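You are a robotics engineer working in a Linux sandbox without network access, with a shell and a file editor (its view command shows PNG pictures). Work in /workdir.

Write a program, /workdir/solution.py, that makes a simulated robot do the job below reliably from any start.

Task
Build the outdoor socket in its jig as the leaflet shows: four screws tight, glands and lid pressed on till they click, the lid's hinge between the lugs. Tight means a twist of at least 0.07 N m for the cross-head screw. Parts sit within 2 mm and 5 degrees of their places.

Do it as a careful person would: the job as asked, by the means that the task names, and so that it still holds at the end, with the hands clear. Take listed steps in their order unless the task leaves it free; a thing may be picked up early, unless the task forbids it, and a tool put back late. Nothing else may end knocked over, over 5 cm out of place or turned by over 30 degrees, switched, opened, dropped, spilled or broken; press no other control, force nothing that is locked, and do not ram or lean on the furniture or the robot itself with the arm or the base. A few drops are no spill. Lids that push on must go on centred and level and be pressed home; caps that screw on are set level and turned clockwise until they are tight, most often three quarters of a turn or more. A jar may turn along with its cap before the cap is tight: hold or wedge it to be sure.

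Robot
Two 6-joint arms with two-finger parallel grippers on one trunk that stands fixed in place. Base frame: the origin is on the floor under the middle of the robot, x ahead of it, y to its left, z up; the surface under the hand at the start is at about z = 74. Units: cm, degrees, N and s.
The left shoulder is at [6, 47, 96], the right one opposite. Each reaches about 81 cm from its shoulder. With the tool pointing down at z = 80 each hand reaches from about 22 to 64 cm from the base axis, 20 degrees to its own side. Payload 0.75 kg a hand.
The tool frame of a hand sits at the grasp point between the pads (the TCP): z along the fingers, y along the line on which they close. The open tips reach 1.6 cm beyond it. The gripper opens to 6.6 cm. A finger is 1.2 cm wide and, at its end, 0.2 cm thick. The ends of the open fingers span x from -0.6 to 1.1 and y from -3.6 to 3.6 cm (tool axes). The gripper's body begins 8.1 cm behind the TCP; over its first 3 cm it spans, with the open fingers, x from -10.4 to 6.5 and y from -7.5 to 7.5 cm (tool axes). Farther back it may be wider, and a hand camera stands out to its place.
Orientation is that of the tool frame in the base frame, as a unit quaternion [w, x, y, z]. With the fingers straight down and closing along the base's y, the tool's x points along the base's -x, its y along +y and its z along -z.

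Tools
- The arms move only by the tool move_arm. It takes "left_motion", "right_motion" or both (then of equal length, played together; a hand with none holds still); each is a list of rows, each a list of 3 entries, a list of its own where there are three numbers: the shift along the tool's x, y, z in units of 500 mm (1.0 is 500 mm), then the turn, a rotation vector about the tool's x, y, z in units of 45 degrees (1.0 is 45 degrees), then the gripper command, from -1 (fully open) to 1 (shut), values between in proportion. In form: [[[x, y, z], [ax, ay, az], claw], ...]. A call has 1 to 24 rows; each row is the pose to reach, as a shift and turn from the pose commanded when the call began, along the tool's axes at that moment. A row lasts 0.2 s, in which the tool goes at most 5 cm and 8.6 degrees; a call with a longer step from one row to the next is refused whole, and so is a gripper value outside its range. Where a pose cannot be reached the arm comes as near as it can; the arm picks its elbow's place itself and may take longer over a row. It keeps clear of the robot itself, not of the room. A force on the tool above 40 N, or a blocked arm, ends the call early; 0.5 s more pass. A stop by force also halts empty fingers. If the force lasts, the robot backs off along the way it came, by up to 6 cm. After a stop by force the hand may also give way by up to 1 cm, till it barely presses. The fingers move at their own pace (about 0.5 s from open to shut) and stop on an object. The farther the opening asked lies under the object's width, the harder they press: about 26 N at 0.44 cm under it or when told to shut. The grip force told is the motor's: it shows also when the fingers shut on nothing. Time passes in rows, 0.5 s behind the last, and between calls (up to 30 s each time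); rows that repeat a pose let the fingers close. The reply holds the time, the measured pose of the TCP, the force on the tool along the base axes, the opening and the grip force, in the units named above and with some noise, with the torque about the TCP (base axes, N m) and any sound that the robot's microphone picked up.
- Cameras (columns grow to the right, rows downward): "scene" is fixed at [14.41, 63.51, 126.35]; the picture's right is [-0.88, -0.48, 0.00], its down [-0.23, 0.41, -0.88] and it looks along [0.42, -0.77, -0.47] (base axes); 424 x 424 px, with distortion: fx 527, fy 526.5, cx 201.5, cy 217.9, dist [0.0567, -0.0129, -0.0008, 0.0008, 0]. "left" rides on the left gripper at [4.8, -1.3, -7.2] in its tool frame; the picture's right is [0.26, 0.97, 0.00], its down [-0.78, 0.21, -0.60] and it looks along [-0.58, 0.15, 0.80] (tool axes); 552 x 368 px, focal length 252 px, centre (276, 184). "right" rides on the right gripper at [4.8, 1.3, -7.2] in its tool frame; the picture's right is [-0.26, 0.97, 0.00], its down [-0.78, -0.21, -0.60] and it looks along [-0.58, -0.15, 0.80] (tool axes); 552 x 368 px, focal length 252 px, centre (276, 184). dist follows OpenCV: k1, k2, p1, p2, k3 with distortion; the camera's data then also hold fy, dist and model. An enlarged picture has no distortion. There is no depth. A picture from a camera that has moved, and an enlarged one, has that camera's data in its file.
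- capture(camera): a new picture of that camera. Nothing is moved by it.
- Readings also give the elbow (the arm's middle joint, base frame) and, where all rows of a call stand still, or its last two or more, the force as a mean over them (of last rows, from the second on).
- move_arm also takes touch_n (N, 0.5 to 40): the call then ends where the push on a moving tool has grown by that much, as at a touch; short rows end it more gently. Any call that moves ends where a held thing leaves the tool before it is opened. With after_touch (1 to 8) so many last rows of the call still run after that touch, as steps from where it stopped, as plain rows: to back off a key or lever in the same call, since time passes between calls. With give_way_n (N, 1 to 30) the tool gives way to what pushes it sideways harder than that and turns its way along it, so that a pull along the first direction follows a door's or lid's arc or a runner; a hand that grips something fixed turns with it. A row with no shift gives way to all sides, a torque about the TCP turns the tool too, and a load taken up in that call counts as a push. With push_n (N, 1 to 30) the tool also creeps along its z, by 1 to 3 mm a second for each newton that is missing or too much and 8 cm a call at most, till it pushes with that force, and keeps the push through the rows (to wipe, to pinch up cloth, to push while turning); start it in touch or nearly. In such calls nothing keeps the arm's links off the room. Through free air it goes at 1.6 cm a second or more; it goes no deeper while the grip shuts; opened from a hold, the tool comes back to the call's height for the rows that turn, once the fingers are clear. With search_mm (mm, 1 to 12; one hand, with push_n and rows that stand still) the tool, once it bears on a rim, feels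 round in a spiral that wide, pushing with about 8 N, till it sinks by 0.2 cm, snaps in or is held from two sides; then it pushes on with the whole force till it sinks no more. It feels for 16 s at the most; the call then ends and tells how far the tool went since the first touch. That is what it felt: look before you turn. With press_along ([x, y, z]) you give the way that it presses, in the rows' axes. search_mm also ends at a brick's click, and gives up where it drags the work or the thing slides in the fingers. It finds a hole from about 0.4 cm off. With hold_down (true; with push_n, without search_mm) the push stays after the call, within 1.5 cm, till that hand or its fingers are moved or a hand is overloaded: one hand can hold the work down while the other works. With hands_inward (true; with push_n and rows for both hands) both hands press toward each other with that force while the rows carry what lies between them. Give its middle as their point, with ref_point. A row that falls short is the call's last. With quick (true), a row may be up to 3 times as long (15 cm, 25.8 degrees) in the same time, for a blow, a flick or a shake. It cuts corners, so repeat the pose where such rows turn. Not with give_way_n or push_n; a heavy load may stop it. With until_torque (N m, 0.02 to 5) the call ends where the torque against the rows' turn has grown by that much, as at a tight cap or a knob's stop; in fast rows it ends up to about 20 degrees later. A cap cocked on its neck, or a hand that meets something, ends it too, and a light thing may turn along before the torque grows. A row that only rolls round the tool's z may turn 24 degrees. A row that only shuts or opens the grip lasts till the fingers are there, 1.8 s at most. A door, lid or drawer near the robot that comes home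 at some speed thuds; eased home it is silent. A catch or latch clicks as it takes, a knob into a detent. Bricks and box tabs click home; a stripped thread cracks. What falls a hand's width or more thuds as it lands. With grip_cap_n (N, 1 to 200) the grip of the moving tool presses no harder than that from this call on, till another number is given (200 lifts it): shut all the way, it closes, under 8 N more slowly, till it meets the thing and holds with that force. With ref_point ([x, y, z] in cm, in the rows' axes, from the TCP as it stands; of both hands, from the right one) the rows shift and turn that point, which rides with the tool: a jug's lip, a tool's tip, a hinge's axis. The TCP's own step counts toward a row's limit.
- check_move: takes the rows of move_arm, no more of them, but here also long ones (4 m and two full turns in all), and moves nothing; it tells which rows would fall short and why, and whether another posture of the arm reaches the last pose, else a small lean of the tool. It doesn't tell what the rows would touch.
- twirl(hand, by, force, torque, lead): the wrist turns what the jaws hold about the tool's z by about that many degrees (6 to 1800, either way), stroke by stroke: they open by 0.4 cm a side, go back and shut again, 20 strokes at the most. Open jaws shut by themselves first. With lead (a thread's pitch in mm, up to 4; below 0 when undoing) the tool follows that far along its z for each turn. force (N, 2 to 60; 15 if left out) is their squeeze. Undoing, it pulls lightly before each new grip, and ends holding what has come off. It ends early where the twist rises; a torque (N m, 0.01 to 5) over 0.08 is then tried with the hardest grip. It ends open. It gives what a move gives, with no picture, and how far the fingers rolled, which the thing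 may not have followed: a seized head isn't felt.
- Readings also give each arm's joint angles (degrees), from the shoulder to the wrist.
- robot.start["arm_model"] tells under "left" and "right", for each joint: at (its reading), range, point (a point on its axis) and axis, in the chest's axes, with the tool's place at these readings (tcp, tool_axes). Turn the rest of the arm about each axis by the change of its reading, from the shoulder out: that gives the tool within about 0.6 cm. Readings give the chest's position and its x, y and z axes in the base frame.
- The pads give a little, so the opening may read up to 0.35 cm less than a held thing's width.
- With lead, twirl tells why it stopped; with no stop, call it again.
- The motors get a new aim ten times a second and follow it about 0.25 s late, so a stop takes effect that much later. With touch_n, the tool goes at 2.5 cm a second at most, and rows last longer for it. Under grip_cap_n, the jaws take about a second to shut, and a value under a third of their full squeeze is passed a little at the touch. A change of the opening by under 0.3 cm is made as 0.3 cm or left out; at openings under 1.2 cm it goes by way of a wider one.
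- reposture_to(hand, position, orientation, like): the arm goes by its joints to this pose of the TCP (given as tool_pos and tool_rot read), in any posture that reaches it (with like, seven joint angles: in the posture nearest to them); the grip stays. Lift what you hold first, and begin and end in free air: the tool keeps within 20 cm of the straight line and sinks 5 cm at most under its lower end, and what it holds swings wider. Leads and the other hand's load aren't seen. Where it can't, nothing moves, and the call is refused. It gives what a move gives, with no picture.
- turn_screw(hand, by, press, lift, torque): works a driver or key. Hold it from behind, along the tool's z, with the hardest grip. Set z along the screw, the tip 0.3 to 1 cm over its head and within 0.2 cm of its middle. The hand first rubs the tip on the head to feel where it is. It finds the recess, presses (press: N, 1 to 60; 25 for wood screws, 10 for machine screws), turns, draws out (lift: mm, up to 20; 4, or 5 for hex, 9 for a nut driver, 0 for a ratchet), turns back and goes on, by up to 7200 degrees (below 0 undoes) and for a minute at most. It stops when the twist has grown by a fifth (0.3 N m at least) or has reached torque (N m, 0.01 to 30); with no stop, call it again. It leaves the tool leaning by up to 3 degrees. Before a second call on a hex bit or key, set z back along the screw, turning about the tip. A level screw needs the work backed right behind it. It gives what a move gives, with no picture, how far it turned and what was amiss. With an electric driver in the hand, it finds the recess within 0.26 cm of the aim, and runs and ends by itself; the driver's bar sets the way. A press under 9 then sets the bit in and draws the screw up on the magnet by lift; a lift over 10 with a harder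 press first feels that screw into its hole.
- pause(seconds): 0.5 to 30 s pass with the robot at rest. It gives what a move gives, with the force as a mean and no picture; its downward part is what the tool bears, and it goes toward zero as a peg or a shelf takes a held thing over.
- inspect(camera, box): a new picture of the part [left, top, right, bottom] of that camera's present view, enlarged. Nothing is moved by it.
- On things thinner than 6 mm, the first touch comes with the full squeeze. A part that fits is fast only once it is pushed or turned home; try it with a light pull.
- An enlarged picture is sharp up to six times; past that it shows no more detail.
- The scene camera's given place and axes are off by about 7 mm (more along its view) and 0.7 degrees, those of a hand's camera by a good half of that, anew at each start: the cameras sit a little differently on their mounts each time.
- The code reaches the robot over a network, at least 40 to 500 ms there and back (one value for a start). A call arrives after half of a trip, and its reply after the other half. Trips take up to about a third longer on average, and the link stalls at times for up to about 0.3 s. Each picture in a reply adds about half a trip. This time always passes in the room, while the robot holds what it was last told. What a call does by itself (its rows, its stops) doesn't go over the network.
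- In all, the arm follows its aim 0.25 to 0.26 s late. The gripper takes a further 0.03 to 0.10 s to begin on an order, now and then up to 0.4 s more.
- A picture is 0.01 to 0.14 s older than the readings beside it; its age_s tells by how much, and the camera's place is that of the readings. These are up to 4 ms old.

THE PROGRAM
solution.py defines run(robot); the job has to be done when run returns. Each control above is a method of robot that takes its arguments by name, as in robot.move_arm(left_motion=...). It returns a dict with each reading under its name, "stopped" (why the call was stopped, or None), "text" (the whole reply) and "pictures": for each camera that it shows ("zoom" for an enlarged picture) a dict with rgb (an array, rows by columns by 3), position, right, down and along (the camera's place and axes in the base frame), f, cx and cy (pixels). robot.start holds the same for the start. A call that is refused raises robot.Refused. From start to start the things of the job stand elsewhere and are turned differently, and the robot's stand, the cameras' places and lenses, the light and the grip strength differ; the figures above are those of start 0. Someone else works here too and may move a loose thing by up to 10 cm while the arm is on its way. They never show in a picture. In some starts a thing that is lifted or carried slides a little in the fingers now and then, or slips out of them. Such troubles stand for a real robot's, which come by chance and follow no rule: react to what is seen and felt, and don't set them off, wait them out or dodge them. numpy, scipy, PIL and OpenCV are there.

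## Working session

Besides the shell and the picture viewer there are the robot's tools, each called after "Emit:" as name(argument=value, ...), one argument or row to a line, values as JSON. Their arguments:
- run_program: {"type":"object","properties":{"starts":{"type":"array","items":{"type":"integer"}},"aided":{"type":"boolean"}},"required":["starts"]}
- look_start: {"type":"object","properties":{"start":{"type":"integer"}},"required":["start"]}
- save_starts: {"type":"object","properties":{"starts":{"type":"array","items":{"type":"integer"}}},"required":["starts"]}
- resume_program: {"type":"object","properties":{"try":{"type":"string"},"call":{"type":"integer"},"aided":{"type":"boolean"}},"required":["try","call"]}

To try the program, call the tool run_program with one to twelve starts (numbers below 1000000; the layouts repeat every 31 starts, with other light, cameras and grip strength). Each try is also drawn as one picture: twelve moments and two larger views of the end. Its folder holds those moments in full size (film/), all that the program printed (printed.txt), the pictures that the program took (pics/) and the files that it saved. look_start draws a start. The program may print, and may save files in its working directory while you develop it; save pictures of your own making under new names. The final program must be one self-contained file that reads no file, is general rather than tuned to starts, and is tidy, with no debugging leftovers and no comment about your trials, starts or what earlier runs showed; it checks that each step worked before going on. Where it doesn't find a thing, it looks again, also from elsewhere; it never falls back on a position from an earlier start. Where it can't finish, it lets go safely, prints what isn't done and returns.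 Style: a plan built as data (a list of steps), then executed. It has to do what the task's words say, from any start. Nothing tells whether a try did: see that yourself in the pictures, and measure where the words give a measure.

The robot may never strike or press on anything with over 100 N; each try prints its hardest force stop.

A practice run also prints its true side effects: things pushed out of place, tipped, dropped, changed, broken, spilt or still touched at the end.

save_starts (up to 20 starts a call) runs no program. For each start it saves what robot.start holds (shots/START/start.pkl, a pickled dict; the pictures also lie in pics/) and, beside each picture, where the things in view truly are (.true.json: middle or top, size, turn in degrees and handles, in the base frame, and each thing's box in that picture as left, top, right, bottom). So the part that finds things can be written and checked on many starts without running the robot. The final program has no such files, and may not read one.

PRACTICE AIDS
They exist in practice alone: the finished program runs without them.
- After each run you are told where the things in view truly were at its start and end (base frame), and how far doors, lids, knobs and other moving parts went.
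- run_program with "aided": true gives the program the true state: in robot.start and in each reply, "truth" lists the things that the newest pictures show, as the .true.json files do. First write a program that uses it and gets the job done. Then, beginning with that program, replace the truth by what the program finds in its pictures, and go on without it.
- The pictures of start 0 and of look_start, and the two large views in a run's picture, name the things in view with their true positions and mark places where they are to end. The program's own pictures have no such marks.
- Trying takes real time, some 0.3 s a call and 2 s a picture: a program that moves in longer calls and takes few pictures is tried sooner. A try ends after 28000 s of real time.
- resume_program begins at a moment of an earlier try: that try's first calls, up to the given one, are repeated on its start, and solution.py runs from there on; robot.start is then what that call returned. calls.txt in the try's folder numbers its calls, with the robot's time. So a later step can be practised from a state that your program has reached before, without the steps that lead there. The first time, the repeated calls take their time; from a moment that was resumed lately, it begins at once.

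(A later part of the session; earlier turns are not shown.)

```bash
cd /workdir; cat src/80_hands.py src/83_driver.py; cat src/40_parts.py
```

```text
# ---------------------------------------------------------------- picking up and setting down

RELAYS = [(x, y) for x in (29, 32, 35, 38, 41, 44) for y in range(-18, 19, 3)]


class Hands(Eyes):
    """Picks parts up, and passes them from hand to hand or from grip to grip by way of the table."""

    def risk(self, arm, part, grip, T, obstacles, seated=False):
        """How awkward it is to hold a part at T, coming from above or along the seat's axis; inf if the arm cannot."""
        tool = T @ grip.T
        if tool[2, 2] > -0.15:
            return np.inf
        drop, lift = (T[:3, 2] * grip.drop, T[:3, 2] * part.lift) if seated else (0, Z * 3)
        opening = grip.loose if seated else grip.opening
        way = arm.through([pose(lift) @ tool, pose(drop) @ tool], spare=2.5)
        if way is None:
            return np.inf
        above, q = way
        balls = np.vstack([self.balls(arm, p, opening, False) for p in (q, above)])
        tips, body = (self.room(balls[which], obstacles, False) for which in (balls[:, 3] == 0, balls[:, 3] > 0))
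        if tips < part.gap or body < 0 or balls[:, 2].min() < TABLE - 0.1 and part is not self.gasket:
            return np.inf
        cramp = min(arm.leeway(q), arm.leeway(above), 15)
        straight = min(abs(q[4]), abs(above[4]))
        near = 0.3 / (min(tips, 2) - part.gap + 0.2) + 1 / (min(body, 2.5) + 0.3) - 0.35
        near += 2.5 * max(1.5 - self.room(balls[balls[:, 3] > 0], [t for t in obstacles if t is self.driver]), 0)
        stretch = max(45 - q[2], 0) / 20 + 250 / min(q[2], above[2]) ** 2
        return near + 3 / cramp + max(20 - straight, 0) / 10 + grip.cost / 2 + seated * (stretch + grip.drop_cost)

    def choices(self, part, ways, poses, seated=False):
        """For each arm and grip that can hold the part in one of these poses: the least risk, and that pose."""
        obstacles, found = self.placed(part), {}
        for arm, grip, T in itertools.product(self.arms, ways, poses):
            risk = self.risk(arm, part, grip, T, obstacles, seated)
            if risk < found.get((arm, grip), (np.inf,))[0]:
                found[arm, grip] = risk, T
        return found

    def relays(self, part, rests, away=0.0):
        """Poses on the table at free places that both hands reach, at least so far from where the part is."""
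        def space(place):
            ball = np.array([[*place, TABLE + 5, 0]])
            return min([6.0] + [t.shape.distance(apply(inv(t.T), ball[:, :3] - Z * h))[0] - part.radius
                                for t in self.placed(part) for h in (4.5, 2)])

        def rank(place):
            far = max(norm(arm.shoulder[:2] - place) for arm in self.arms)
            return max(far - 56, 0) + 2 * (6 - space(place)) + 0.05 * norm(part.T[:2, 3] - place)

        best = []
        for place in sorted(RELAYS, key=rank):
            apart = norm(part.T[:2, 3] - place) > away and all(norm(np.subtract(place, p)) > 5 for p in best)
            if apart and space(place) > 1.5:
                best.append(place)
        return [T for place in best[:4] for rest in rests
                for T in part.facings(flat(*place, TABLE) @ rest, 60 if part.round and rest[2, 2] > 0.9 else 15)]

    def first_move(self, part, starts, ends, relays):
        """The arm, the grip, the poses between which to move the part, and whether that is an end and no relay."""
        def cheapest(options, poses, bound):
            """The best of these ways to hold the part that also works in one of the poses."""
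            found = (bound,)
            for (arm, grip), (risk, T) in options:
                for place in poses if risk + grip.cost / 2 + 0.35 < found[0] else ():
                    if not grip.rough or place[2, :3] @ T[2, :3] > 0.85:
                        found = min(found, (risk + self.risk(arm, part, grip, place, obstacles), arm, grip, T, place),
                                    key=lambda f: f[0])
            return found

        obstacles = self.placed(part)
        best = min(((risk + ends[key][0], *key, T, ends[key][1], True)
                    for key, (risk, T) in starts.items() if key in ends), key=lambda move: move[0], default=(np.inf,))
        starts, ends = (sorted(options.items(), key=lambda option: option[1][0]) for options in (starts, ends))
        for relay in relays if starts and ends else ():
            poses = part.alike(relay)[::2 if part.round else 1]
            onward = cheapest(ends, poses, best[0] - starts[0][1][0] - 0.5)
            there = cheapest(starts, poses, best[0] - onward[0] - 0.2) if len(onward) > 1 else ()
            if len(there) > 1:
                best = (there[0] + onward[0] + 0.2, *there[1:], False)
        return best[1:]

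    def plan(self, part, aside=False, goals=()):
        """The next move with a part: the arm, the grip, the pose to bring it to, and whether that is the last move.

        None if there is no way.  The part is to go to its seat, or to one of the `goals`, or `aside` on the table.
        """
        pinches = [grip for waist in part.waists[:1 + (part.up[2] < -0.5)] for grip in part.pinches(waist)]
        starts = {**self.choices(part, part.grips, part.alike(part.T)), **self.choices(part, pinches, [part.T])}
        seats = part.alike(self.jig.T @ part.seat)[:None if part.round else 1]
        ends = self.choices(part, part.grips, goals or seats, not goals)
        upright = [rest for rest in part.rests if rest[2, 2] > 0.9]
        present = max(part.rests, key=lambda rest: max(T[2, :3] @ part.up for T in part.alike(rest)))
        same = [present] if part.tumbled else []
        better = [rest for rest in part.rests if 0.5 < rest[2, 2] - part.up[2] < 1.6]
        if aside:
            ends = {(arm, copy.copy(grip)): end for (arm, grip), end in ends.items()}
        move = self.first_move(part, starts, ends, self.relays(part, upright + same, 12 * aside))
        last = bool(move) and move[-1]
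        if not move and starts and ends and better:
            poses = [T for relay in self.relays(part, better)[::2] for T in part.alike(relay)[::1 + 3 * part.round]]
            ends = self.choices(part, [grip for grip in pinches if not grip.rough], poses)
            move = self.first_move(part, starts, ends, self.relays(part, same))
        if not move:
            return None
        arm, grip, start, goal, _ = move
        grip.cost += 0.3                       # so that another one gets its turn if this one fails
        grip = copy.copy(grip)
        grip.T = inv(part.T) @ start @ grip.T
        return arm, grip, goal @ inv(start) @ part.T, last

    def carrier(self, part):
        """The stand if the part is on it, else the part itself."""
        return self.stand if any(held is part for held, _ in self.stand.holds) else part

    def detach(self, part):
        """Notes that a part no longer goes with any other thing."""
        for thing in self.things:
            thing.hold([h for h in thing.holds if thing is not part and h[0] is not part])

    def pick(self, arm, part, grip):
        """Takes hold of a part and lifts it.  Gives False if it lies elsewhere than was thought."""
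        def above(height):
            """The tool's pose on its way in, where the fingers' ends are so far over the part's top."""
            T = part.T @ grip.T
            return T @ pose(Z * (height + part.heights.max() - apply(T, TIP)[2]) / T[2, 2])

        before, onward = part.T, [part.T @ grip.T, pose(Z * 3) @ part.T @ grip.T]
        self.open_hand(arm, grip.opening)
        self.travel(arm, onward[1] if arm.through([above(2.5), *onward]) is None else above(2.5), *onward)
        carrier = self.carrier(part)
        if not self.locate(arm, carrier, 1.0, 8):
            carrier.lose()
            return False
        if carrier is not part and not self.locate(arm, part, 0.4, 8):
            if part.fallen:
                self.detach(part)
            self.carrier(part).lose()
            return False
        moved = untwist(inv(before) @ part.T)
        risk = self.risk(arm, part, grip, part.T, self.placed(part))
        if norm(moved[:3]) > 2.5 or norm(moved[3:]) > 20 or risk == np.inf:
            return False
        for _ in range(4):
            arm.go(above(0.6), rest=2)
            if not self.locate(arm, part, 0.1):
                part.losses += 1
                return False
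            if norm(arm.off(above(0.6))) < 0.3:
                break
        goal = part.T @ grip.T
        floor = part.heights.min() if part.tumbled else TABLE
        dig = floor - apply(goal, hand_cloud(grip.opening, arm.sign)[:, :3])[:, 2].min()
        within = min(0.15, (grip.opening - grip.width) / 4)
        if dig > -0.3 * part.tumbled:
            arm.settle(pose(Z * (dig + 0.3)) @ goal, within=within, depth=0.15)
            arm.feel(pose(Z * dig) @ goal, -Z, 0.6, step=0.12)
        else:
            if within < 0.12:
                arm.settle(above(0.3), goal[:3, 2], within=within)
            arm.settle(goal, goal[:3, 2], within=0.15, depth=0.1, tries=8)
        tool = arm.T
        arm.jaws(0, part.squeeze)
        if not grip.least < arm.width < grip.width + 0.3:
            arm.jaws(grip.opening)
            arm.go(above(2))
            part.fallen = True
            return False
        arm.held, arm.grip, arm.grasped, part.losses = part, inv(tool) @ part.T, arm.width, 0
        arm.grip[1, 3] = inv(grip.T)[1, 3]
        self.detach(part)
        seat = self.jig.T @ part.seat
        arm.go(pose((seat[:3, 2] if norm((part.T - seat)[:3, 3]) < 2 else Z) * 3) @ arm.T, step=0.6, rest=2)
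        arm.lifted = arm.q
        if not grip.rough:
            self.regard(arm, 0.15, 2)
        return True

    def release(self, arm, opening):
        part, arm.held = arm.held, None
        part.T = arm.T @ arm.grip
        arm.jaws(opening)
        return part

    def set_down(self, arm, grip, T):
        """Sets the held part on the table."""
        part = arm.held
        self.travel(arm, pose(Z * 3) @ T @ inv(arm.grip), T @ inv(arm.grip))
        if not grip.rough:
            self.regard(arm)
        tool = T @ inv(arm.grip)
        arm.go(pose(Z * 1.0) @ tool, step=0.5)
        arm.feel(tool, -Z, 1.2, apply(arm.grip, part.shape.centre))
        arm.push([np.zeros(3)])
        self.release(arm, grip.opening)
        part.T, part.fallen = levelled(pose(np.r_[part.T[:2, 3], T[2, 3]], part.T), T[2, :3]), True
        part.askew = part.tumbled
        arm.go(pose(Z * 3.5) @ arm.T, rest=2)
        if not self.locate(arm, part, 0.8, 48 if grip.rough else 8):
            part.lose()

    def put_down(self, arm):
        """Sets the held part on the table in the easiest way that there is."""
        part, grip = arm.held, copy.copy(self.errand[1])
        part.T, grip.T = arm.T @ arm.grip, inv(arm.grip)
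        obstacles = self.placed(part)
        for rests in (part.rests, [part.resting(0 * X)]):      # a screw may have to be stood on its tip
            poses = [T for relay in self.relays(part, rests) for T in part.alike(relay)[::1 + part.round]]
            risks = [self.risk(arm, part, grip, T, obstacles) + 3 * (1 - T[2, 2]) for T in poses]
            if min(risks, default=np.inf) < np.inf:
                self.set_down(arm, grip, poses[np.argmin(risks)])
                return

# ---------------------------------------------------------------- the electric driver

DRIVER_GRIPS = [Grip(4.2, 6.0, z, heading, 82, True, 0.4, 0, z / 10 + abs(heading) / 5)
                for z in (15.5, 17, 18.5) for heading in (0, -4, 4, -8, 8, -12, 12)]
DRIVER_WEIGHT = 4.0
RAKE_TILTS = (0, 15, -15)


class Driving(Hands):
    """Works the electric driver.  The hand holds it from the side, so that its camera sees the bit."""

    def comfort(self, arm, poses, opening, obstacles):
        """How much room the joints and the hand have in these tool poses; below 0 if they will not do."""
        way = arm.through(poses)
        if way is None:
            return -9.0
        return min(min(3.0, (arm.leeway(q) - 2) / 4, (abs(q[4]) - 15) / 8,
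                       self.room(self.balls(arm, q, opening, False), obstacles)) for q in way)

    def take_driver(self, height=0.0):
        """Takes the driver out of its block, holding it at least so far from its tip."""
        driver = self.driver

        def poses(grip):
            T = driver.T @ grip.T
            return [T @ pose(-Z * 7), T, pose(Z * 8.5) @ T]

        def merit(arm, grip):
            return self.comfort(arm, poses(grip), grip.opening, self.placed(driver)) - grip.cost

        self.search([driver])
        driver.put(driver.T @ turned(Z * 180 * (driver.T[0, 0] < 0)))      # its two sides look much alike
        arm = min(self.arms, key=lambda arm: norm(arm.shoulder - driver.middle))
        ways = [grip for grip in DRIVER_GRIPS if grip.T[2, 3] > height]
        grip = max(ways, key=lambda grip: merit(arm, grip))
        self.open_hand(arm, grip.opening)
        self.travel(arm, *poses(grip))
        if not self.locate(arm, driver, 1.0, 16):
            self.park(arm)
            driver.hold([(self.block, pose(Z * BORE_DEPTH))])
            driver.put(None)
            raise Trouble('the driver is not where it was')
        grip = max(ways, key=lambda grip: merit(arm, grip))
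        driver.hold([])
        for back in (5, 3.2):
            arm.go(driver.T @ grip.T @ pose(-Z * back), rest=2)
            self.locate(arm, driver, 0.2)
        T = driver.T @ grip.T
        arm.settle(T, T[:3, 2], within=0.12, depth=0.12)
        tool = arm.T
        arm.jaws(0)
        arm.held, arm.grip, arm.grasped = driver, inv(tool) @ driver.T, arm.width
        arm.sag += arm.give(arm.q, -Z * DRIVER_WEIGHT, TIP)
        arm.go(pose(Z * 8.5) @ tool, step=0.5, rest=2)
        self.regard(arm, 0.3, 5)
        return arm

    def stance(self, arm, tip, stroke=np.zeros(3), headings=range(-80, 81, 10), tilts=(0,)):
        """The driver's pose on that point in which the arm has most room, also after a stroke; and that room."""
        def rated(heading, tilt):
            T = flat(*tip, heading) @ turned(Y * tilt)
            poses = [pose(shift) @ T @ inv(arm.grip) for shift in (Z * 3, Z * 0, stroke)]
            skew = 1.5 * ((heading - np.median(headings)) / np.ptp(headings)) ** 2 + abs(tilt) / 100
            return T, self.comfort(arm, poses, arm.width, obstacles) - skew

        obstacles = self.placed()
        return max(itertools.starmap(rated, itertools.product(headings, tilts)), key=lambda way: way[1])

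    @staticmethod
    def behind(part, way):
        """Where the bit comes down to push a part that way."""
        points = apply(part.T, part.shape.points)
        tip = part.middle + way * (((points - part.middle) @ way).min() - 0.8)
        return np.r_[tip[:2], part.heights.min() + min(np.ptp(part.heights) / 5, 0.35)]

    def slides(self, part, shift, margin):
        """Whether the bit gets behind a part to push it by that shift, and it soon has a margin to all things."""
        obstacles = self.placed(part)
        points = [apply(pose(shift * k) @ part.T, part.spots) + Z * 0.3 for k in np.linspace(0, 1, 10)]
        gaps = [self.room(np.c_[p, np.zeros(len(p))], obstacles, False) for p in points]
        bit = self.behind(part, unit(shift)) + np.outer(np.arange(0.5, 9, 0.5), Z)
        return (all(gap > min(gaps[0] - 0.05 + 0.15 * k * margin, max(margin, 0.25)) for k, gap in enumerate(gaps)) and
                self.room(np.c_[bit, np.zeros(len(bit))], obstacles) > 0.35)

    def clearing(self, arm, part):
        """The nearest place where a hand gets at a part from many sides, and to which it can slide straight."""
        def reached(shift):
            tips = [self.behind(part, unit(shift)) + shift * k for k in (0, 1, 0.5)]
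            return all(self.stance(arm, tip, unit(shift) * 2, tilts=RAKE_TILTS)[1] > 0.3 for tip in tips)

        def sides(shift):
            T = flat(*(part.middle + shift)[:2], TABLE + min(np.ptp(part.heights) * 0.8, 3.6))
            return len({heading for heading, grip in probes for arm in self.arms
                        if self.risk(arm, part, grip, T, obstacles) < 1.8})

        obstacles, raised = self.placed(part), part.heights.min() > TABLE + 0.5
        probes = [(heading, grip) for heading in range(-90, 91, 15)
                  for grip in grips(0, OPEN, 0, (heading,), (22, 36, 48))]
        for margin, enough in ((0.25 if raised else 1.0, 5), (0, 5), (0, 1)):
            for shift in (np.r_[way, 0] * far for far in range(3, 28, 2) for way in ring(1, 24)):
                if self.slides(part, shift, margin) and sides(shift) >= enough and reached(shift):
                    return part.middle + shift
        part.lose()
        raise Trouble('there is no room to move the %s to' % part.name)

    def rake(self, part):
        """Pushes a part along with the driver's bit, stroke by stroke, to where a hand reaches it."""
        def stroke():
            way = (goal - part.middle) * (1, 1, 0)
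            return self.behind(part, unit(way)), unit(way) * min(norm(way) + 1, 4.2)

        arm = self.holder(self.driver) or self.take_driver(18)
        goal, part.fallen, part.askew = self.clearing(arm, part), True, True
        for _ in range(20):
            if norm((goal - part.middle)[:2]) < 1.5:
                return
            if not self.slides(part, (goal - part.middle) * (1, 1, 0), 0):
                goal = self.clearing(arm, part)
            T, comfort = self.stance(arm, *stroke(), tilts=RAKE_TILTS)
            if comfort < -0.2:
                raise Trouble('the driver does not get behind the ' + part.name)
            self.travel(arm, pose(Z * 3) @ T @ inv(arm.grip), T @ inv(arm.grip), margin=1.0)
            self.regard(arm)
            before = part.middle
            if not self.locate(arm, part, 1.0, 16) and self.in_view(arm, part, arm.T) > 0.7:
                part.lose()
                raise Trouble('the %s does not show' % part.name)
            goal = goal + part.middle - before
            tip, shift = stroke()
            tool = pose(tip, T) @ inv(arm.grip)
            for step in (Z * 3, Z * 0, shift, shift * 0.85, shift * 0.85 + Z * 3):
                arm.go(pose(step) @ tool, step=0.4)
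            part.T = pose(shift * 0.6) @ part.T
            if part.heights.min() > TABLE + 0.5 or not self.locate(arm, part, 2.0, 56):
                part.lose()
                self.search([part])
                if self.plan(part):
                    return

# ---------------------------------------------------------------- the things

HOLE = 2.29          # the screw holes lie this far off both axes
BOX_HEIGHT = 5.0
POCKET = 0.76        # height of the rim of the pocket in the box
FLANGE = 5.6         # height of the insert's flange over the plate
GLAND_HEIGHT = 1.92  # of the gland holes' middle in the box
BORE_DEPTH = 6.4     # how deep the driver's bit stands in the tool block
PLATE = 75.4         # height of the jig's plate
GLAND_PLACES = [(2.05, y, 0) for y in (-3.5, 3.72)]                  # on the stand
SCREW_PLACES = [(-2.19, y, 0.9) for y in (5.5, 1.9, -1.7, -5.3)]


def make_jig():
    inner, outer, leg, top = 3.075, 3.83, 1.905, 5.61
    solids = [Solid(bevelled(6.16, 6.16, TABLE - PLATE - 0.1, 0, 0.15), 'slate', 1)]
    section = [(inner, 0), (outer, 0), (outer, top), (inner + 0.24, top), (inner, top - 0.52)]
    for sx, sy in CORNERS:
        bolt = lathe([(0.465, 0), (0.38, 0.09), (0.14, 0.15)], 16, (sx * 5.14, sy * 5.14))
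        wall = np.array([(a, b, z) for a, z in section for b in (leg, a)])
        solids += [Solid(bolt, 'bright', 1), Solid(wall * (sx, sy, 1), 'steel'),
                   Solid(wall[:, [1, 0, 2]] * (sx, sy, 1), 'steel')]
    return Shape(solids)


def make_box():
    inner, outline = 2.705, rounded(3, 3, 0.55)
    solids, marks, mouth = [Solid(prism(outline, 0, 0.3), 'white', 1)], [], []
    wall = np.vstack([outline[outline[:, 0] >= np.abs(outline[:, 1]) - 1e-6], [(inner, inner), (inner, -inner)]])
    arc = ring(0.44, 16, (HOLE, HOLE))[12:7:-1]
    boss = np.vstack([[(inner, HOLE - 0.44)], arc, [(HOLE - 0.44, inner)]])
    for k in range(4):
        F = turned(Z * 90 * k)
        solids.append(Solid(apply(F, prism(wall, 0, BOX_HEIGHT)), 'white', 1))
        solids.append(Solid(apply(F, prism(np.vstack([boss, [(inner, inner)]]), 0, BOX_HEIGHT)), 'white', 0))
        marks.append(Mark(ring(0.2, 16, (HOLE, HOLE)), BOX_HEIGHT, 'hole', F))
        mouth.append(boss @ F[:2, :2].T)
    solids.append(Solid(prism(rounded(2.0, 1.11), 0, POCKET), 'white', 0))
    marks += [Mark(np.vstack(mouth), BOX_HEIGHT, 'hole')]
    marks += [Mark(rounded(*r), POCKET, 'plain') for r in ((2.0, 1.11), (1.74, 0.82))]
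    for side in (-1, 1):
        F = pose(Z * GLAND_HEIGHT, rot(X * 90 * side))
        marks += [Mark(ring(0.97, 24), 3, 'plain', F), Mark(ring(0.97, 24), -inner, 'plain', F)]
    return Shape(solids, marks)


def make_strip():
    marks = [Mark(ring(0.244, 16, (1.1 * i, 0.4 * j)), 1.43, 'brass') for i in (-1, 0, 1) for j in (-1, 1)]
    marks += [Mark(ring(0.22, 16, (1.1 * i, 0)), 0.81, 'brass', pose(Z * 0.6, rot(X * 90 * j)))
              for i in (-1, 0, 1) for j in (-1, 1)]
    return Shape([Solid(bevelled(1.7, 0.8, 0, 1.4, 0.12), 'white', 1)], marks)


def make_gasket():
    holes = [ring(2.6, 48)] + [ring(0.287, 16, (HOLE * sx, HOLE * sy)) for sx, sy in CORNERS]
    return Shape([Solid(prism(rounded(3, 3, 0.59), 0, 0.2), 'black', 1)],
                 [Mark(h, 0.2, 'black', depth=0.2, inside=False) for h in holes])


def make_insert():
    """Its origin lies on the underside of the flange."""
    solids = [Solid(prism(rounded(3, 3, 0.6), 0, 0.4), 'blue'), Solid(lathe([(2.31, 0.4), (2.31, 1.11)], 48), 'blue'),
              Solid(lathe([(2.15, -0.9), (2.52, -0.45), (2.52, 0)]), 'black', 1),
              Solid(lathe([(1.85, -2.9), (2.15, -1.85), (2.15, -0.9)], 12), 'black', 0)]
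    solids += [Solid(bevelled(0.4, 0.16, 0.3, 1.5, 0.1, (2.8, 1.2 * s)), 'blue', 1) for s in (-1, 1)]
    marks = [Mark(ring(0.24, 16, (HOLE * sx, HOLE * sy)), 0, 'blue', face, inside=False)
             for sx, sy in CORNERS for face in (pose(Z * 0.4), turned(X * 180))]
    marks += [Mark(rounded(0.42, 0.1, 0.09), 1.11, 'hole', flat(x, y, 0, yaw))
              for x, y, yaw in ((0.42, 0, 0), (-0.965, 0.815, 30), (-0.965, -0.815, -30))]
    marks += [Mark(ring(0.28, 16, at), 2.9, 'brass', turned(X * 180)) for at in ring(1.26, 3, phase=60)]
    return Shape(solids, marks)


def make_lid():
    return Shape([Solid(lathe([(2.65, 0), (2.65, 0.8), (2.605, 0.905), (2.5, 0.95)], 48), 'blue', 1),
                  Solid(bevelled(0.42, 0.91, 0.37, 1.15, 0.12, (2.72, 0)), 'blue', 1),
                  Solid(bevelled(0.6, 0.87, 0.3, 0.74, 0.05, (-2.58, 0)), 'blue', 1),
                  Solid(apply(pose((2.81, 0, 0.75), rot(X * 90)), prism(ring(0.11, 12), -1.43, 1.43)), 'steel', 1)])


def make_gland():
    """Its origin lies on its shoulder; the thread points down."""
    flange = np.vstack([ring(1.185, 6, phase=a) for a in (-9, 9)])
    return Shape([Solid(lathe([(1.15, 0.37), (1.15, 0.87), (0.99, 1.145), (0.745, 1.345), (0.41, 1.39)]), 'white', 1),
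                  Solid(prism(flange, 0, 0.37), 'white', 1),
                  Solid(lathe([(0.84, -1.0), (0.96, -0.88), (0.96, 0)], 24), 'white', 1)],
                 [Mark(ring(0.36, 20), 1.39, 'plain'), Mark(ring(0.295, 20), 1.33, 'plain', depth=2.2),
                  Mark(ring(0.7, 24), 1.0, 'hole', turned(X * 180))])


def make_screw():
    """Its origin lies on top of its head, whose side is a mirror and gives no outline."""
    return Shape([Solid(lathe([(0.46, -0.37), (0.46, -0.12), (0.366, 0)], 24), 'plain', 0),
                  Solid(lathe([(0.2, -1.98), (0.253, -1.93), (0.253, -0.37)], 24), 'bright', 1)],
                 [Mark(ring(0.366), 0, 'bright'), Mark(ring(0.285), 0, 'bright', inside=False)])


def make_lying_screw():
    """What shines of a screw that is seen from the side."""
    return Shape([Solid(lathe([(0.42, -0.37), (0.42, -0.12), (0.33, 0)], 24), 'bright', 1),
                  Solid(lathe([(0.15, -1.98), (0.2, -1.8), (0.2, -0.37)], 24), 'bright', 1)])


def make_driver():
    """Its origin is the tip of its bit."""
    solids = [Solid(bevelled(2.1, 2.06, 11.41, 22, 0.57), 'blue', 1),
              Solid(lathe([(0.7, 8.6), (1.49, 9.68), (1.49, 11.4)], 24), 'black', 1),
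              Solid(bevelled(1.57, 0.394, 10.11, 11.0, 0.1, (-1.57, 0)), 'red', 1),
              Solid(lathe([(0.08, 0), (0.29, 0.72), (0.29, 2.1)], 24), 'black', 1),
              Solid(lathe([(0.34, 2.1), (0.34, 8.6)], 24), 'black', 1)]
    return Shape(solids, [Mark(rounded(1.5, 3.09), 2.1, 'black', pose(Z * 15.9, rot(X * 90 * s))) for s in (-1, 1)])


def make_block():
    """The tool block with the hand driver in it, about the hole for the electric one."""
    handle = lathe([(1.0, 2.9), (1.48, 8.7), (1.5, 11.3), (1.1, 12.6)], 24, (0, -8.15))
    return Shape([Solid(prism(rounded(3.5, 9.5, 0, (0, -4.2)), -7, 0), 'wood', 0), Solid(handle, 'yellow', 1)],
                 [Mark(ring(0.55, 24), 0, 'hole')])


@functools.lru_cache(maxsize=8)
def make_fingers(opening):
    """The fingers in the tool's frame.  Only their straight front part gives an outline."""
    solids = []
    for s in (-1, 1):
        def section(back):
            return [(x, s * (opening / 2 + y), 1.6 - back) for x in (-0.11 - 0.36 * back, 0.86 + 0.205 * back)
                    for y in (0.1 * back, 0.23 + 0.432 * back)]
        root = [(x, s * (opening / 2 + y), z)
                for x, z in ((-2.7, -4.3), (2.9, -3.7), (2.9, -4.8), (2.1, -6.8), (-2.1, -6.8)) for y in (0.6, 2.7)]
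        solids += [Solid(section(0) + section(3.6), 'black', 1), Solid(section(3.5) + root, 'black', 0)]
    return Shape(solids)


JIG, BOX, STRIP, GASKET, INSERT, LID = make_jig(), make_box(), make_strip(), make_gasket(), make_insert(), make_lid()
GLAND, SCREW, LYING_SCREW, DRIVER, BLOCK = make_gland(), make_screw(), make_lying_screw(), make_driver(), make_block()
BORE = Shape([Solid(prism(ring(0.55), -0.1, 0), 'wood', 0)], BLOCK.marks)
SCREW_HOLE = Shape([Solid(prism(ring(0.24), -0.1, 0), 'blue', 0)], [Mark(ring(0.24, 24), 0, 'blue', inside=False)])
STAND = Shape([Solid(prism(rounded(4.5, 8.5), -1.3, 0), 'brown', 1)])
REST = Shape([Solid(prism(rounded(4, 2), -1.3, -1.0), 'wood', 0)] +
             [Solid(prism(rounded(0.4, 1.9, 0, (x, 0)), -1.0, 0), 'wood', 0) for x in (-2.7, 2.7)])
```

View /workdir/runs/074_start223/film.png

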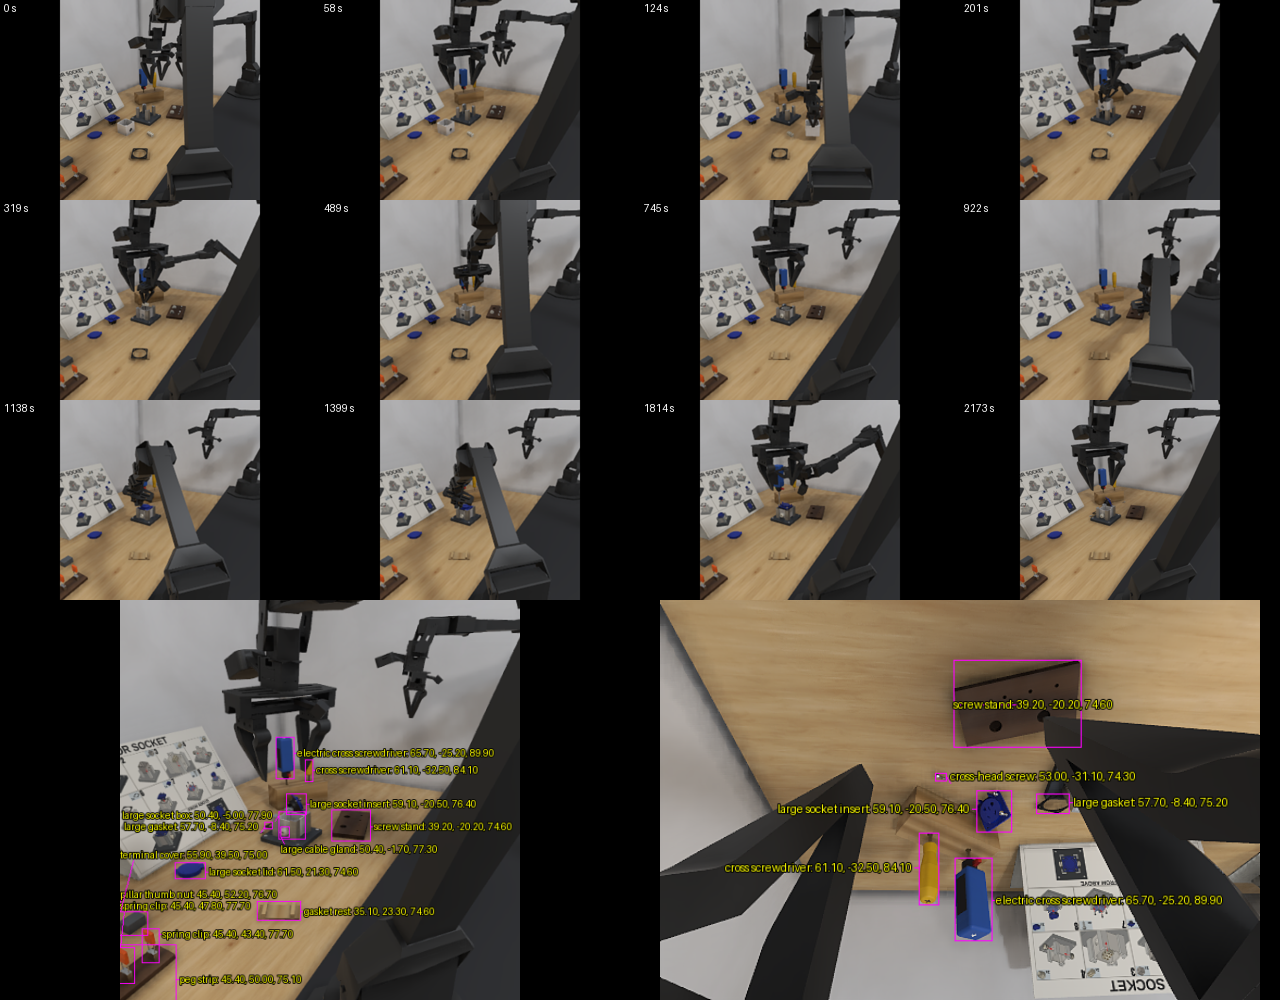

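```bash
cd /workdir; ls runs/074_start223/pics | grep png | wc -l; ls runs/074_start223/pics | grep png | tail -5; wc -l runs/074_start223/calls.txt; grep -n -i "inspect\|capture" runs/074_start223/calls.txt | tail -150 | cut -c1-140 | awk 'NR%3==0'; cat dev/vv.py
```

```text
301
979_zoom.png
980_zoom.png
981_zoom.png
985_zoom.png
986_zoom.png
1162 runs/074_start223/calls.txt
543:543 1015.2 s inspect
555:555 1031.1 s inspect
574:574 1064.4 s inspect
583:583 1082.1 s inspect
592:592 1100.4 s inspect
604:604 1116.8 s inspect
618:618 1148.7 s inspect
635:635 1177.9 s inspect
638:638 1180.0 s inspect
662:662 1222.4 s inspect
671:671 1240.3 s inspect
681:681 1260.8 s inspect
690:690 1279.1 s inspect
704:704 1299.2 s inspect
713:713 1317.0 s inspect
727:727 1349.5 s inspect
740:740 1366.9 s inspect
750:750 1387.5 s inspect
764:764 1408.7 s inspect
774:774 1429.0 s inspect
784:784 1449.2 s inspect
793:793 1467.0 s inspect
797:797 1471.5 s inspect
811:811 1493.0 s inspect
817:817 1503.7 s inspect
828:828 1526.6 s inspect
831:831 1528.8 s inspect
851:851 1563.4 s inspect
858:858 1580.8 s inspect
870:870 1605.7 s inspect
873:873 1607.8 s inspect
883:883 1627.9 s inspect
895:895 1645.7 s inspect
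904:904 1660.5 s inspect
914:914 1680.7 s inspect
920:920 1690.6 s inspect
948:948 1749.4 s inspect
953:953 1756.7 s inspect
975:975 1803.0 s inspect
980:980 1810.4 s inspect
1002:1002 1856.7 s inspect
1006:1006 1861.6 s inspect
1050:1050 1954.9 s inspect
1054:1054 1960.0 s inspect
1075:1075 2005.7 s inspect
1080:1080 2013.2 s inspect
1102:1102 2059.8 s inspect
1107:1107 2067.4 s inspect
1132:1132 2123.8 s inspect
1137:1137 2131.4 s inspect
# usage: vv.py ncol scale RUN:p[r] ...
import sys; sys.path.insert(0,'/workdir/dev')
from lib import *
ims=[]; k=float(sys.argv[2])
for a in sys.argv[3:]:
    run,q=a.split(':'); run=run.replace('_','_start') if 'start' not in run else run
    L=log(run); p=int(q.rstrip('r')); pic=zoom(run,p); im=pic.rgb.copy()
    if not q.endswith('r') and p in L:
        o=ob(run,p); O=Outline(pic,look_of(L[p]),o[1],o[2],4.0)
        if len(O.P):
            u,n,off,w=O.search(pic,o[1],3); g=(w*np.exp(-.5*(off/1.2)**2)).max(1)
            for c,v,sg in zip(u,g,O.signed):
                x,y=np.round(c).astype(int); im[max(y,0):y+2,max(x,0):x+2]=((0,255,0) if sg else (0,255,255)) if v>.3 else ((255,0,0) if sg else (255,0,255))
    if k!=1: im=cv2.resize(im,None,fx=k,fy=k,interpolation=cv2.INTER_AREA if k<1 else cv2.INTER_CUBIC)
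    cv2.putText(im,a,(2,12),0,.45,(255,255,0),1); ims.append(im)
save('/tmp/a.png',mont(ims,int(sys.argv[1])))
```

```bash
cd /workdir; sed -n 268,380p src/60_cell.py; sed -n 1,95p src/70_eyes.py
```

```text
            if near.any():
                gap = min(gap, (thing.shape.distance(apply(inv(thing.T), P[near])) - r[near]).min() - thing.pad)
        return gap

    def crowding(self, arm, path, margin, limit):
        """By how much the arm comes nearer to anything than `margin` (less at both ends); counted up to `limit`."""
        obstacles = self.placed()
        other = self.other(arm)
        theirs = cKDTree(self.balls(other, other.q, other.width)[:, :3])

        def gap(q):
            balls = self.balls(arm, q, arm.width)
            return min(self.room(balls, obstacles), (theirs.query(balls[::4, :3])[0] - balls[::4, 3]).min() - 6)

        ends = [(q, gap(q)) for q in (path[0], path[-1])]
        worst = 0.0
        for q in path[1:-1:3] + path[2:-1:3] + path[3:-1:3]:
            worst = max(worst, min([margin] + [g - 0.25 + 0.08 * np.abs(q - end).max() for end, g in ends]) - gap(q))
            if worst > limit:
                break
        return worst

    @staticmethod
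    def leg(start, end):
        """Joint angles from one posture to another.  The forearm does not roll while the wrist is nearly straight."""
        count = int(np.abs((end - start) * (1, 1, 0.7, 0.4, 0.4, 0.3)).max() / 1.6) + 1
        path = np.linspace(start, end, count + 1)[1:]
        share = np.cumsum(np.clip(np.abs(path[:, 4]) - 12, 0.01, 12))
        path[:, 3::2] = start[3::2] + np.outer(share / share[-1], (end - start)[3::2])
        return list(path)

    def paths(self, arm, goal, margin):
        """Paths of joint angles to a posture: those with room to spare, and after them the least narrow ones."""
        narrow, limit = [], 0.5
        for route in self.routes(arm, goal):
            if any(q is None for q in route):
                continue
            path = [arm.q]
            for q in route:
                path += self.leg(path[-1], q)
            lack = self.crowding(arm, path, margin, limit)
            if lack == 0:
                yield path
            elif lack < limit:
                narrow, limit = [path] + narrow, lack
        yield from narrow

    def exits(self, arm, q):
        """Postures a short straight way off this one, first those that have most room on the way."""
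        T, obstacles, found = arm.tool(q), self.placed(), []
        compass = unit(np.array([w for w in itertools.product((0, -1, 1), (0, -1, 1), (1, 0)) if any(w)]))
        for way in [-T[:3, 2], *compass]:
            stops = [(arm.solve if way[2] < 1 else arm.nearest)(pose(way * d) @ T, q) for d in (0.6, 1.2, 2.5, 4)]
            if all(p is not None and np.abs(p - q).max() < 45 for p in stops):
                gaps = [min(self.room(self.balls(arm, p, arm.width), obstacles), 2.5) for p in stops]
                found.append((np.dot(gaps, (4, 2, 1, 1)) + 0.3 * way[2], stops[-1]))
        return [p for _, p in sorted(found, key=lambda f: -f[0])] or [q]

    def routes(self, arm, goal):
        """Ways to a posture, the plainest first: each is a list of postures to pass."""
        def raised(q, reach):
            T = arm.tool(q)
            inward = unit((arm.shoulder - T[:3, 3]) * (1, 1, 0))
            return arm.solve(pose((Z * draw.uniform(0, 1) + inward * draw.uniform(0, 0.7)) * reach) @ T, q)

        yield [goal]
        ends, draw = [self.exits(arm, q) for q in (arm.q, goal)], np.random.default_rng(0)
        yield [ends[0][0], ends[1][0], goal]
        for k in range(400):
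            first, last = (exits[min(draw.geometric(0.5), len(exits)) - 1] for exits in ends)
            middle = [raised(q, min(4 + k / 3, 22)) for q in (first, last)]
            if k > 50 and k % 2:
                via = (first + last) / 2 + draw.normal(size=6) * (15, 15, 15, 35, 25, 35) - (0, 18, 0, 0, 0, 0)
                middle.insert(1, np.clip(via, JOINT_LOW + 5, JOINT_HIGH - 5))
            yield [first, *middle, last, goal]

    def travel(self, arm, T, *onward, margin=2.0):
        """Takes the hand through free air to a posture, or to a pose from which it can go `onward` to others."""
        way = [T] if np.ndim(T) == 1 else arm.through([T, *onward])
        if way is None:
            raise Trouble('the %s arm does not reach where it should' % arm.side)
        other = self.other(arm)
        passed = np.linspace(arm.T, arm.tool(way[0]), 6)[1:, :3, 3]
        if norm(passed - other.T[:3, 3], axis=1).min() < 32 and not other.held:
            self.park(other)
        self.transit(arm, way[0], margin)

    def transit(self, arm, goal, margin):
        for path in itertools.islice(self.paths(arm, goal, margin), 12):
            if arm.allowed(path[1:]):
                stopped = arm.follow(path[1:2] + path[2:-3:2] + path[max(len(path) - 3, 2):], rest=2)
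                if stopped:
                    raise Trouble('the %s arm was stopped on its way: %s' % (arm.side, stopped))
                return
        raise Trouble('there is no free way for the %s arm' % arm.side)

    def open_hand(self, arm, opening):
        """Sets the opening of an empty hand, after backing off from whatever its fingers would meet."""
        for _ in range(3):
            if self.room(self.balls(arm, arm.q, opening), self.placed()) < 0.3:
                arm.follow(self.leg(arm.q, self.exits(arm, arm.q)[0]), rest=2)
        arm.jaws(opening)

    def park(self, arm):
        T = pose((28, -30 * arm.sign, 106), pointing(20 * arm.sign, 5))
        if norm(arm.off(T)) > 4:
            self.transit(arm, arm.solve(T), 2.0)

# ---------------------------------------------------------------- looking

# Where a hand goes to look over the bench: side, TCP, heading and lean.
LOOKOUTS = [('right', (33, -12, 105), 0, 0), ('right', (36, -27, 106), 0, 0), ('left', (33, 12, 105), 0, 0),
            ('left', (38, 25, 104), 0, 0), ('right', (42, -8, 103), 10, 8), ('left', (46, 12, 103), -10, 8),
            ('right', (26, -14, 106), 0, -10), ('left', (25, 20, 106), 0, -10), ('left', (34, 4, 102), -30, 10),
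            ('right', (34, -4, 102), 35, 10), ('right', (32, -24, 105), -25, 5), ('left', (34, 26, 104), 25, 5)]
# How a hand is held to look at one spot: its lean, and its being flipped.
STARES = [(23, True), (35, True), (10, True), (0, False), (15, False), (30, False)]
# The materials against which a thing of each colour still stands out.
CONTRASTS = {'white': ('slate', 'brown', 'blue'), 'blue': ('slate', 'brown', 'white', 'steel'),
             'dark': ('white',), 'brown': ()}


def colour_masks(rgb, table):
    """Which pixels are blue, white, dark or brown beside the table's wood."""
    c = np.log(rgb + 8)
    c -= np.median(c[table], 0)
    cool, light, green = c[..., 2] - c[..., 0], c[..., 1], c[..., 2] - c[..., 1]
    blue = (cool > 1.0) & (green > 0.55)
    return {'blue': blue, 'white': (cool > 0.22) & (light > -0.55) & ~blue,
            'dark': (cool > 0) & (light < -0.55) & ~blue,
            'brown': (light < -0.5) & (c[..., 0] - light > 0.03) & (cool < 0.45)}


class Eyes(Bench):
    """Finds the things in the pictures of the hands' cameras."""

    def calibrate(self, arm):
        """Finds how the camera sits on the hand from the fingers' outline, against the brightest that was behind it."""
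        data = dict(self.robot.start['pictures'][arm.side])
        for k, (_, position, heading, lean) in enumerate(look for look in LOOKOUTS if look[0] == arm.side):
            self.travel(arm, pose(position, pointing(heading, lean)))
            data['rgb'] = np.maximum(data['rgb'], self.snap(arm).rgb)
            fit = refine(Picture(data), make_fingers(OPEN), inv(arm.camera), prior=spread(0.6, 1.0, 0.6, 0.6),
                         widths=(14, 10, 7, 4, 2, 1, 0.8), spacing=2)
            print('  calib', arm.side, fit.score, untwist(inv(arm.camera) @ inv(fit.T)))  # DEV
            if fit.score > 0.95 - 0.04 * k and norm(rotvec(fit.T @ arm.camera)) < 2:
                arm.camera = inv(fit.T)
                return
        raise Trouble('the %s fingers do not show clearly' % arm.side)

    def snap(self, arm, points=None, margin=0.5):
        """A new picture, enlarged on these points."""
        box = np.r_[0, 0, arm.lens.size]
        if points is not None:
            C = apply(inv(arm.T @ arm.camera), points)
            u = np.clip(arm.lens.pixels(C), 0, arm.lens.size)
            half = (u.max(0) - u.min(0)) / 2 + margin * arm.lens.f / max(C[:, 2].mean(), 3)
            half = np.clip((half / arm.lens.size).max(), 1 / 12, 0.5) * arm.lens.size
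            middle = np.clip((u.max(0) + u.min(0)) / 2, half, arm.lens.size - half)
            box = np.r_[middle - half, middle + half]
        return Picture(self.robot.inspect(camera=arm.side, box=[int(round(v)) for v in box])['pictures']['zoom'])

    def around(self, arm, thing, T):
        """The shapes that may hide a thing at T or lie behind it, in the camera's frame."""
        view = inv(arm.T @ arm.camera)
        shapes = [(make_fingers(round(arm.width, 2)), inv(arm.camera))]
        sight = apply(view @ T, thing.shape.centre)
        things = [(t, t.T) for t in self.placed(*(t for t, _ in thing.holds))]
        for t, place in things + [(a.held, a.T @ a.grip) for a in self.arms if a.held]:
            centre = apply(view @ place, t.shape.centre)
            spans = np.degrees(t.radius / norm(centre) + thing.radius / norm(sight))
            if t is not thing and angle_between(centre, sight) < 1.2 * spans:
                shapes.append((t.shape, view @ place))
        return shapes

    def match(self, arm, pic, thing, guesses, reach, prior):
        """The pose within `reach` of one of the guesses that suits the picture best, in the camera's frame."""
        view = inv(arm.T @ arm.camera)
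        scale = pic.f / max(apply(view @ guesses[0], thing.shape.centre)[2], 3)
        grain = float(np.clip(0.03 * thing.radius * scale, 1, 6))
        fine = max(0.028 * scale, 1.2)
        others = self.around(arm, thing, guesses[0])
        look = LYING_SCREW if thing.shape is SCREW and abs(guesses[0][2, 2]) < 0.5 else thing.look
        starts = [(view @ T, view @ T) for T in guesses]
        width = max(0.6 * reach * scale, 2)
        if width > 2.5 * grain or len(guesses) > 3:
            starts = sweep(pic, look, [T for T, _ in starts], reach * scale, others, grain, keep=3)
            width = 2.2 * grain
        widths = np.geomspace(width, max(0.6 * grain, 1), 3)
        fits = [(refine(pic, look, T, others, prior, mean, widths), mean) for T, mean in starts]
        if not fits:
            return Fit(view @ guesses[0])
        best, mean = max(fits, key=lambda f: f[0].score * f[0].count / (f[0].count + 15))
        best = refine(pic, look, best.T, others, prior, mean, (max(0.35 * grain, fine), fine), spacing=3)
        if len(guesses) > 1 and best.score > 0.4:
            quarters = [best.T @ turned(Z * a) for a in range(0, thing.period, 90)]
            best = max([refine(pic, look, T, others, prior, T, (2 * fine, fine), 3) for T in quarters],
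                       key=lambda f: f.evidence, default=best)
        whole = pic.pixels(apply(best.T, thing.spots))
        hidden = cast(others, pic.rays(whole))[0] < apply(best.T, thing.shape.centre)[2] - thing.radius
        best.shown, best.merit = np.mean(pic.holds(whole) & ~hidden), best.evidence / (thing.radius * scale)
        return best
```

```bash
cd /workdir; export OMP_NUM_THREADS=1 OPENBLAS_NUM_THREADS=1; cat > dev/raw.py <<'EOF'
# usage: raw.py ncol scale RUN name...   (montage of raw pictures of a run)
import sys, glob, cv2, numpy as np
n=int(sys.argv[1]); k=float(sys.argv[2]); run=sys.argv[3].replace('_','_start') if 'start' not in sys.argv[3] else sys.argv[3]
ims=[]
for a in sys.argv[4:]:
    f=glob.glob('/workdir/runs/%s/pics/%03d_*.png'%(run,int(a)))
    if not f: continue
    im=cv2.imread(f[0]); im=cv2.resize(im,(int(552*k),int(368*k)),interpolation=cv2.INTER_AREA)
    cv2.putText(im,a,(2,14),0,.5,(0,255,255),1); ims.append(im)
while len(ims)%n: ims.append(ims[0]*0)
cv2.imwrite('/tmp/a.png',np.vstack([np.hstack(ims[i:i+n]) for i in range(0,len(ims),n)]))
EOF
ls runs/074_start223/pics | grep png | sed 's/_zoom.png//' | sort -n | tr '\n' ' ' | cut -c1-2000; echo; python3 dev/raw.py 4 0.6 074_223 $(ls runs/074_start223/pics | grep png | sed 's/_zoom.png//' | sort -n | awk '$1>=945' | head -24)
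```

```text
000_left.png 000_right.png 000_scene.png 006 012 016 017 021 024 030 034 040 041 042 043 045 046 050 051 055 056 057 059 060 061 068 071 079 086 100 108 110 116 122 123 128 129 155 156 165 167 174 181 182 183 191 193 199 204 205 209 210 211 212 220 221 229 230 238 239 243 244 250 251 253 259 263 264 272 273 296 297 299 301 303 305 314 318 321 322 324 325 346 348 353 356 366 374 376 378 389 392 393 396 397 398 399 406 407 408 409 415 417 423 426 427 429 430 431 432 436 437 441 442 451 453 455 457 463 469 482 491 493 498 503 504 507 508 509 510 512 513 527 528 536 537 539 542 544 546 551 554 555 556 557 564 565 576 577 582 583 593 594 598 599 610 611 618 619 630 631 639 640 643 644 649 650 660 661 667 668 676 677 690 693 694 695 696 703 704 721 722 729 730 732 733 740 742 749 750 752 753 764 765 772 773 781 782 788 789 800 801 808 809 811 812 825 826 833 834 836 842 845 846 847 848 855 856 858 859 862 863 874 875 879 880 882 887 891 892 893 894 899 900 915 916 921 922 924 930 934 935 936 937 944 945 947 948 959 960 965 967 969 975 978 979 980 981 985 986 1013 1014 1015 1016 1019 1020 1040 1041 1042 1045 1046 1067 1068 1069 1070 1072 1073 1116 1117 1118 1119 1121 1122 1141 1142 1143 1144 1148 1149 1169 1170 1171 1172 1175 1176 1200 1201 1202 1203 1206 1207 
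```

View /tmp/a.png

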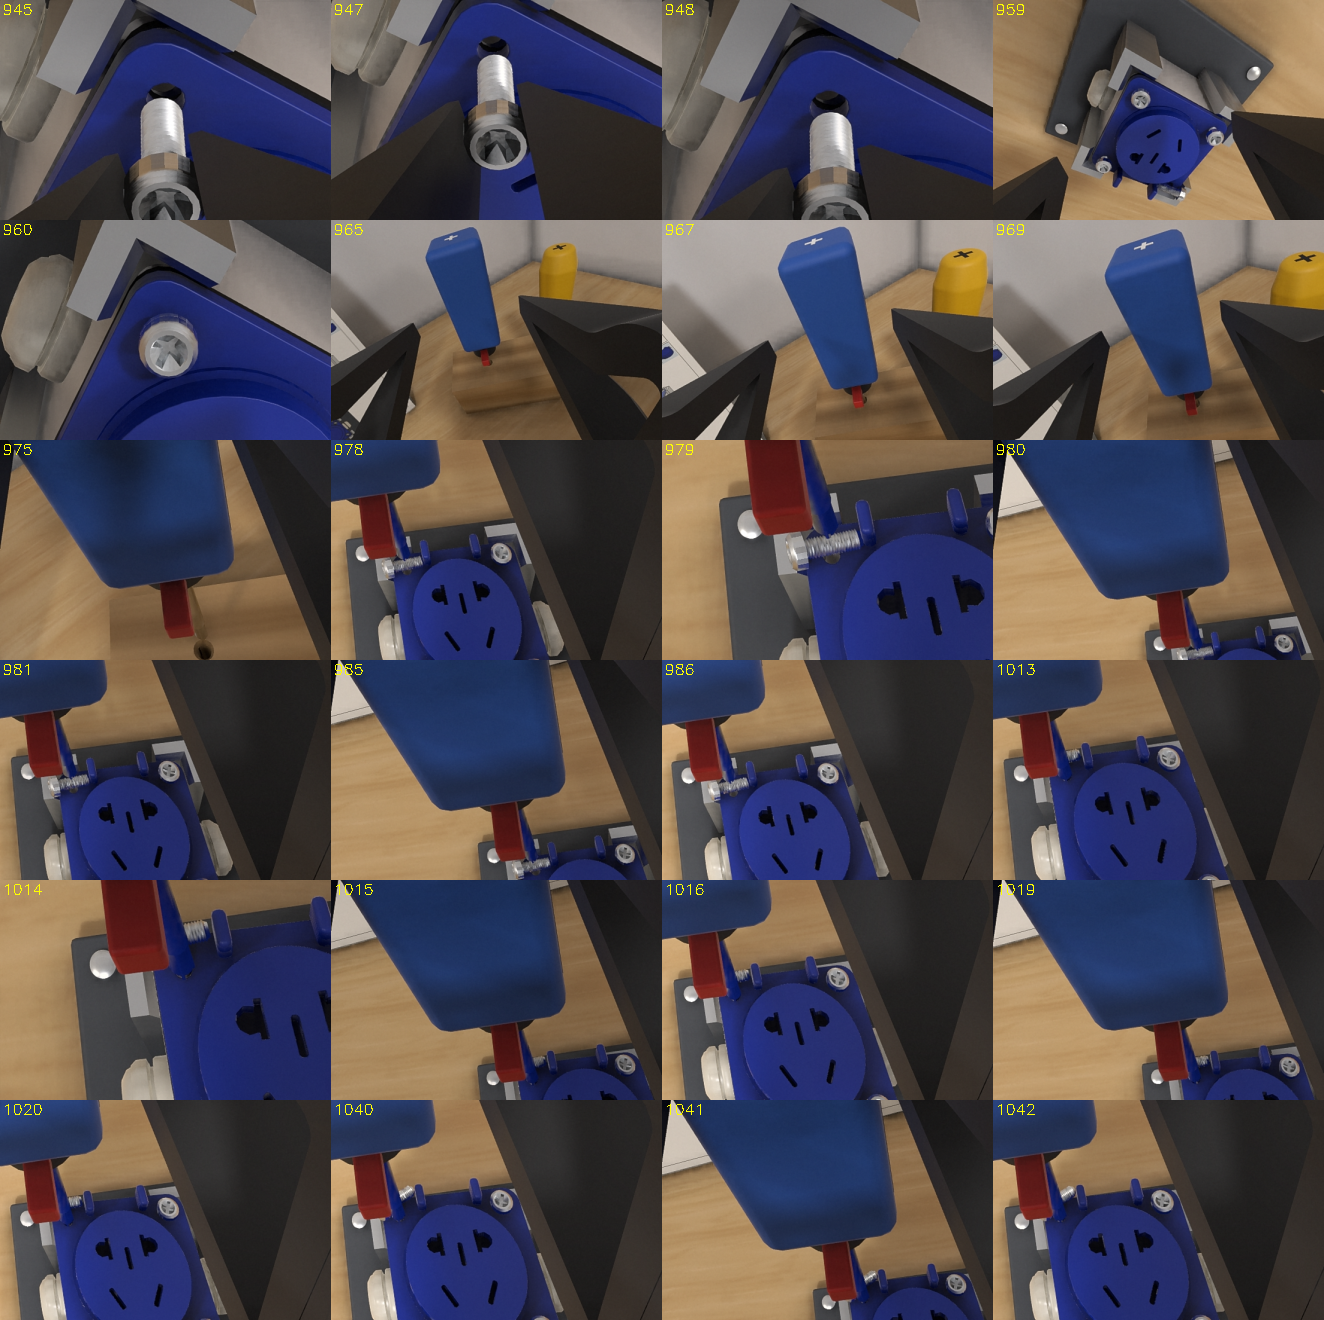

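```bash
cd /workdir; python3 dev/raw.py 6 0.42 074_223 544 546 551 555 556 557 564 565 576 577 582 583 593 594 598 599 610 611 618 619 630 631 639 640 643 644 649 650 660 661 667 668 676 677 690 693 694 695 696 703 704 721 722 729 730 732 733 740 
```

```text
(no output)
```

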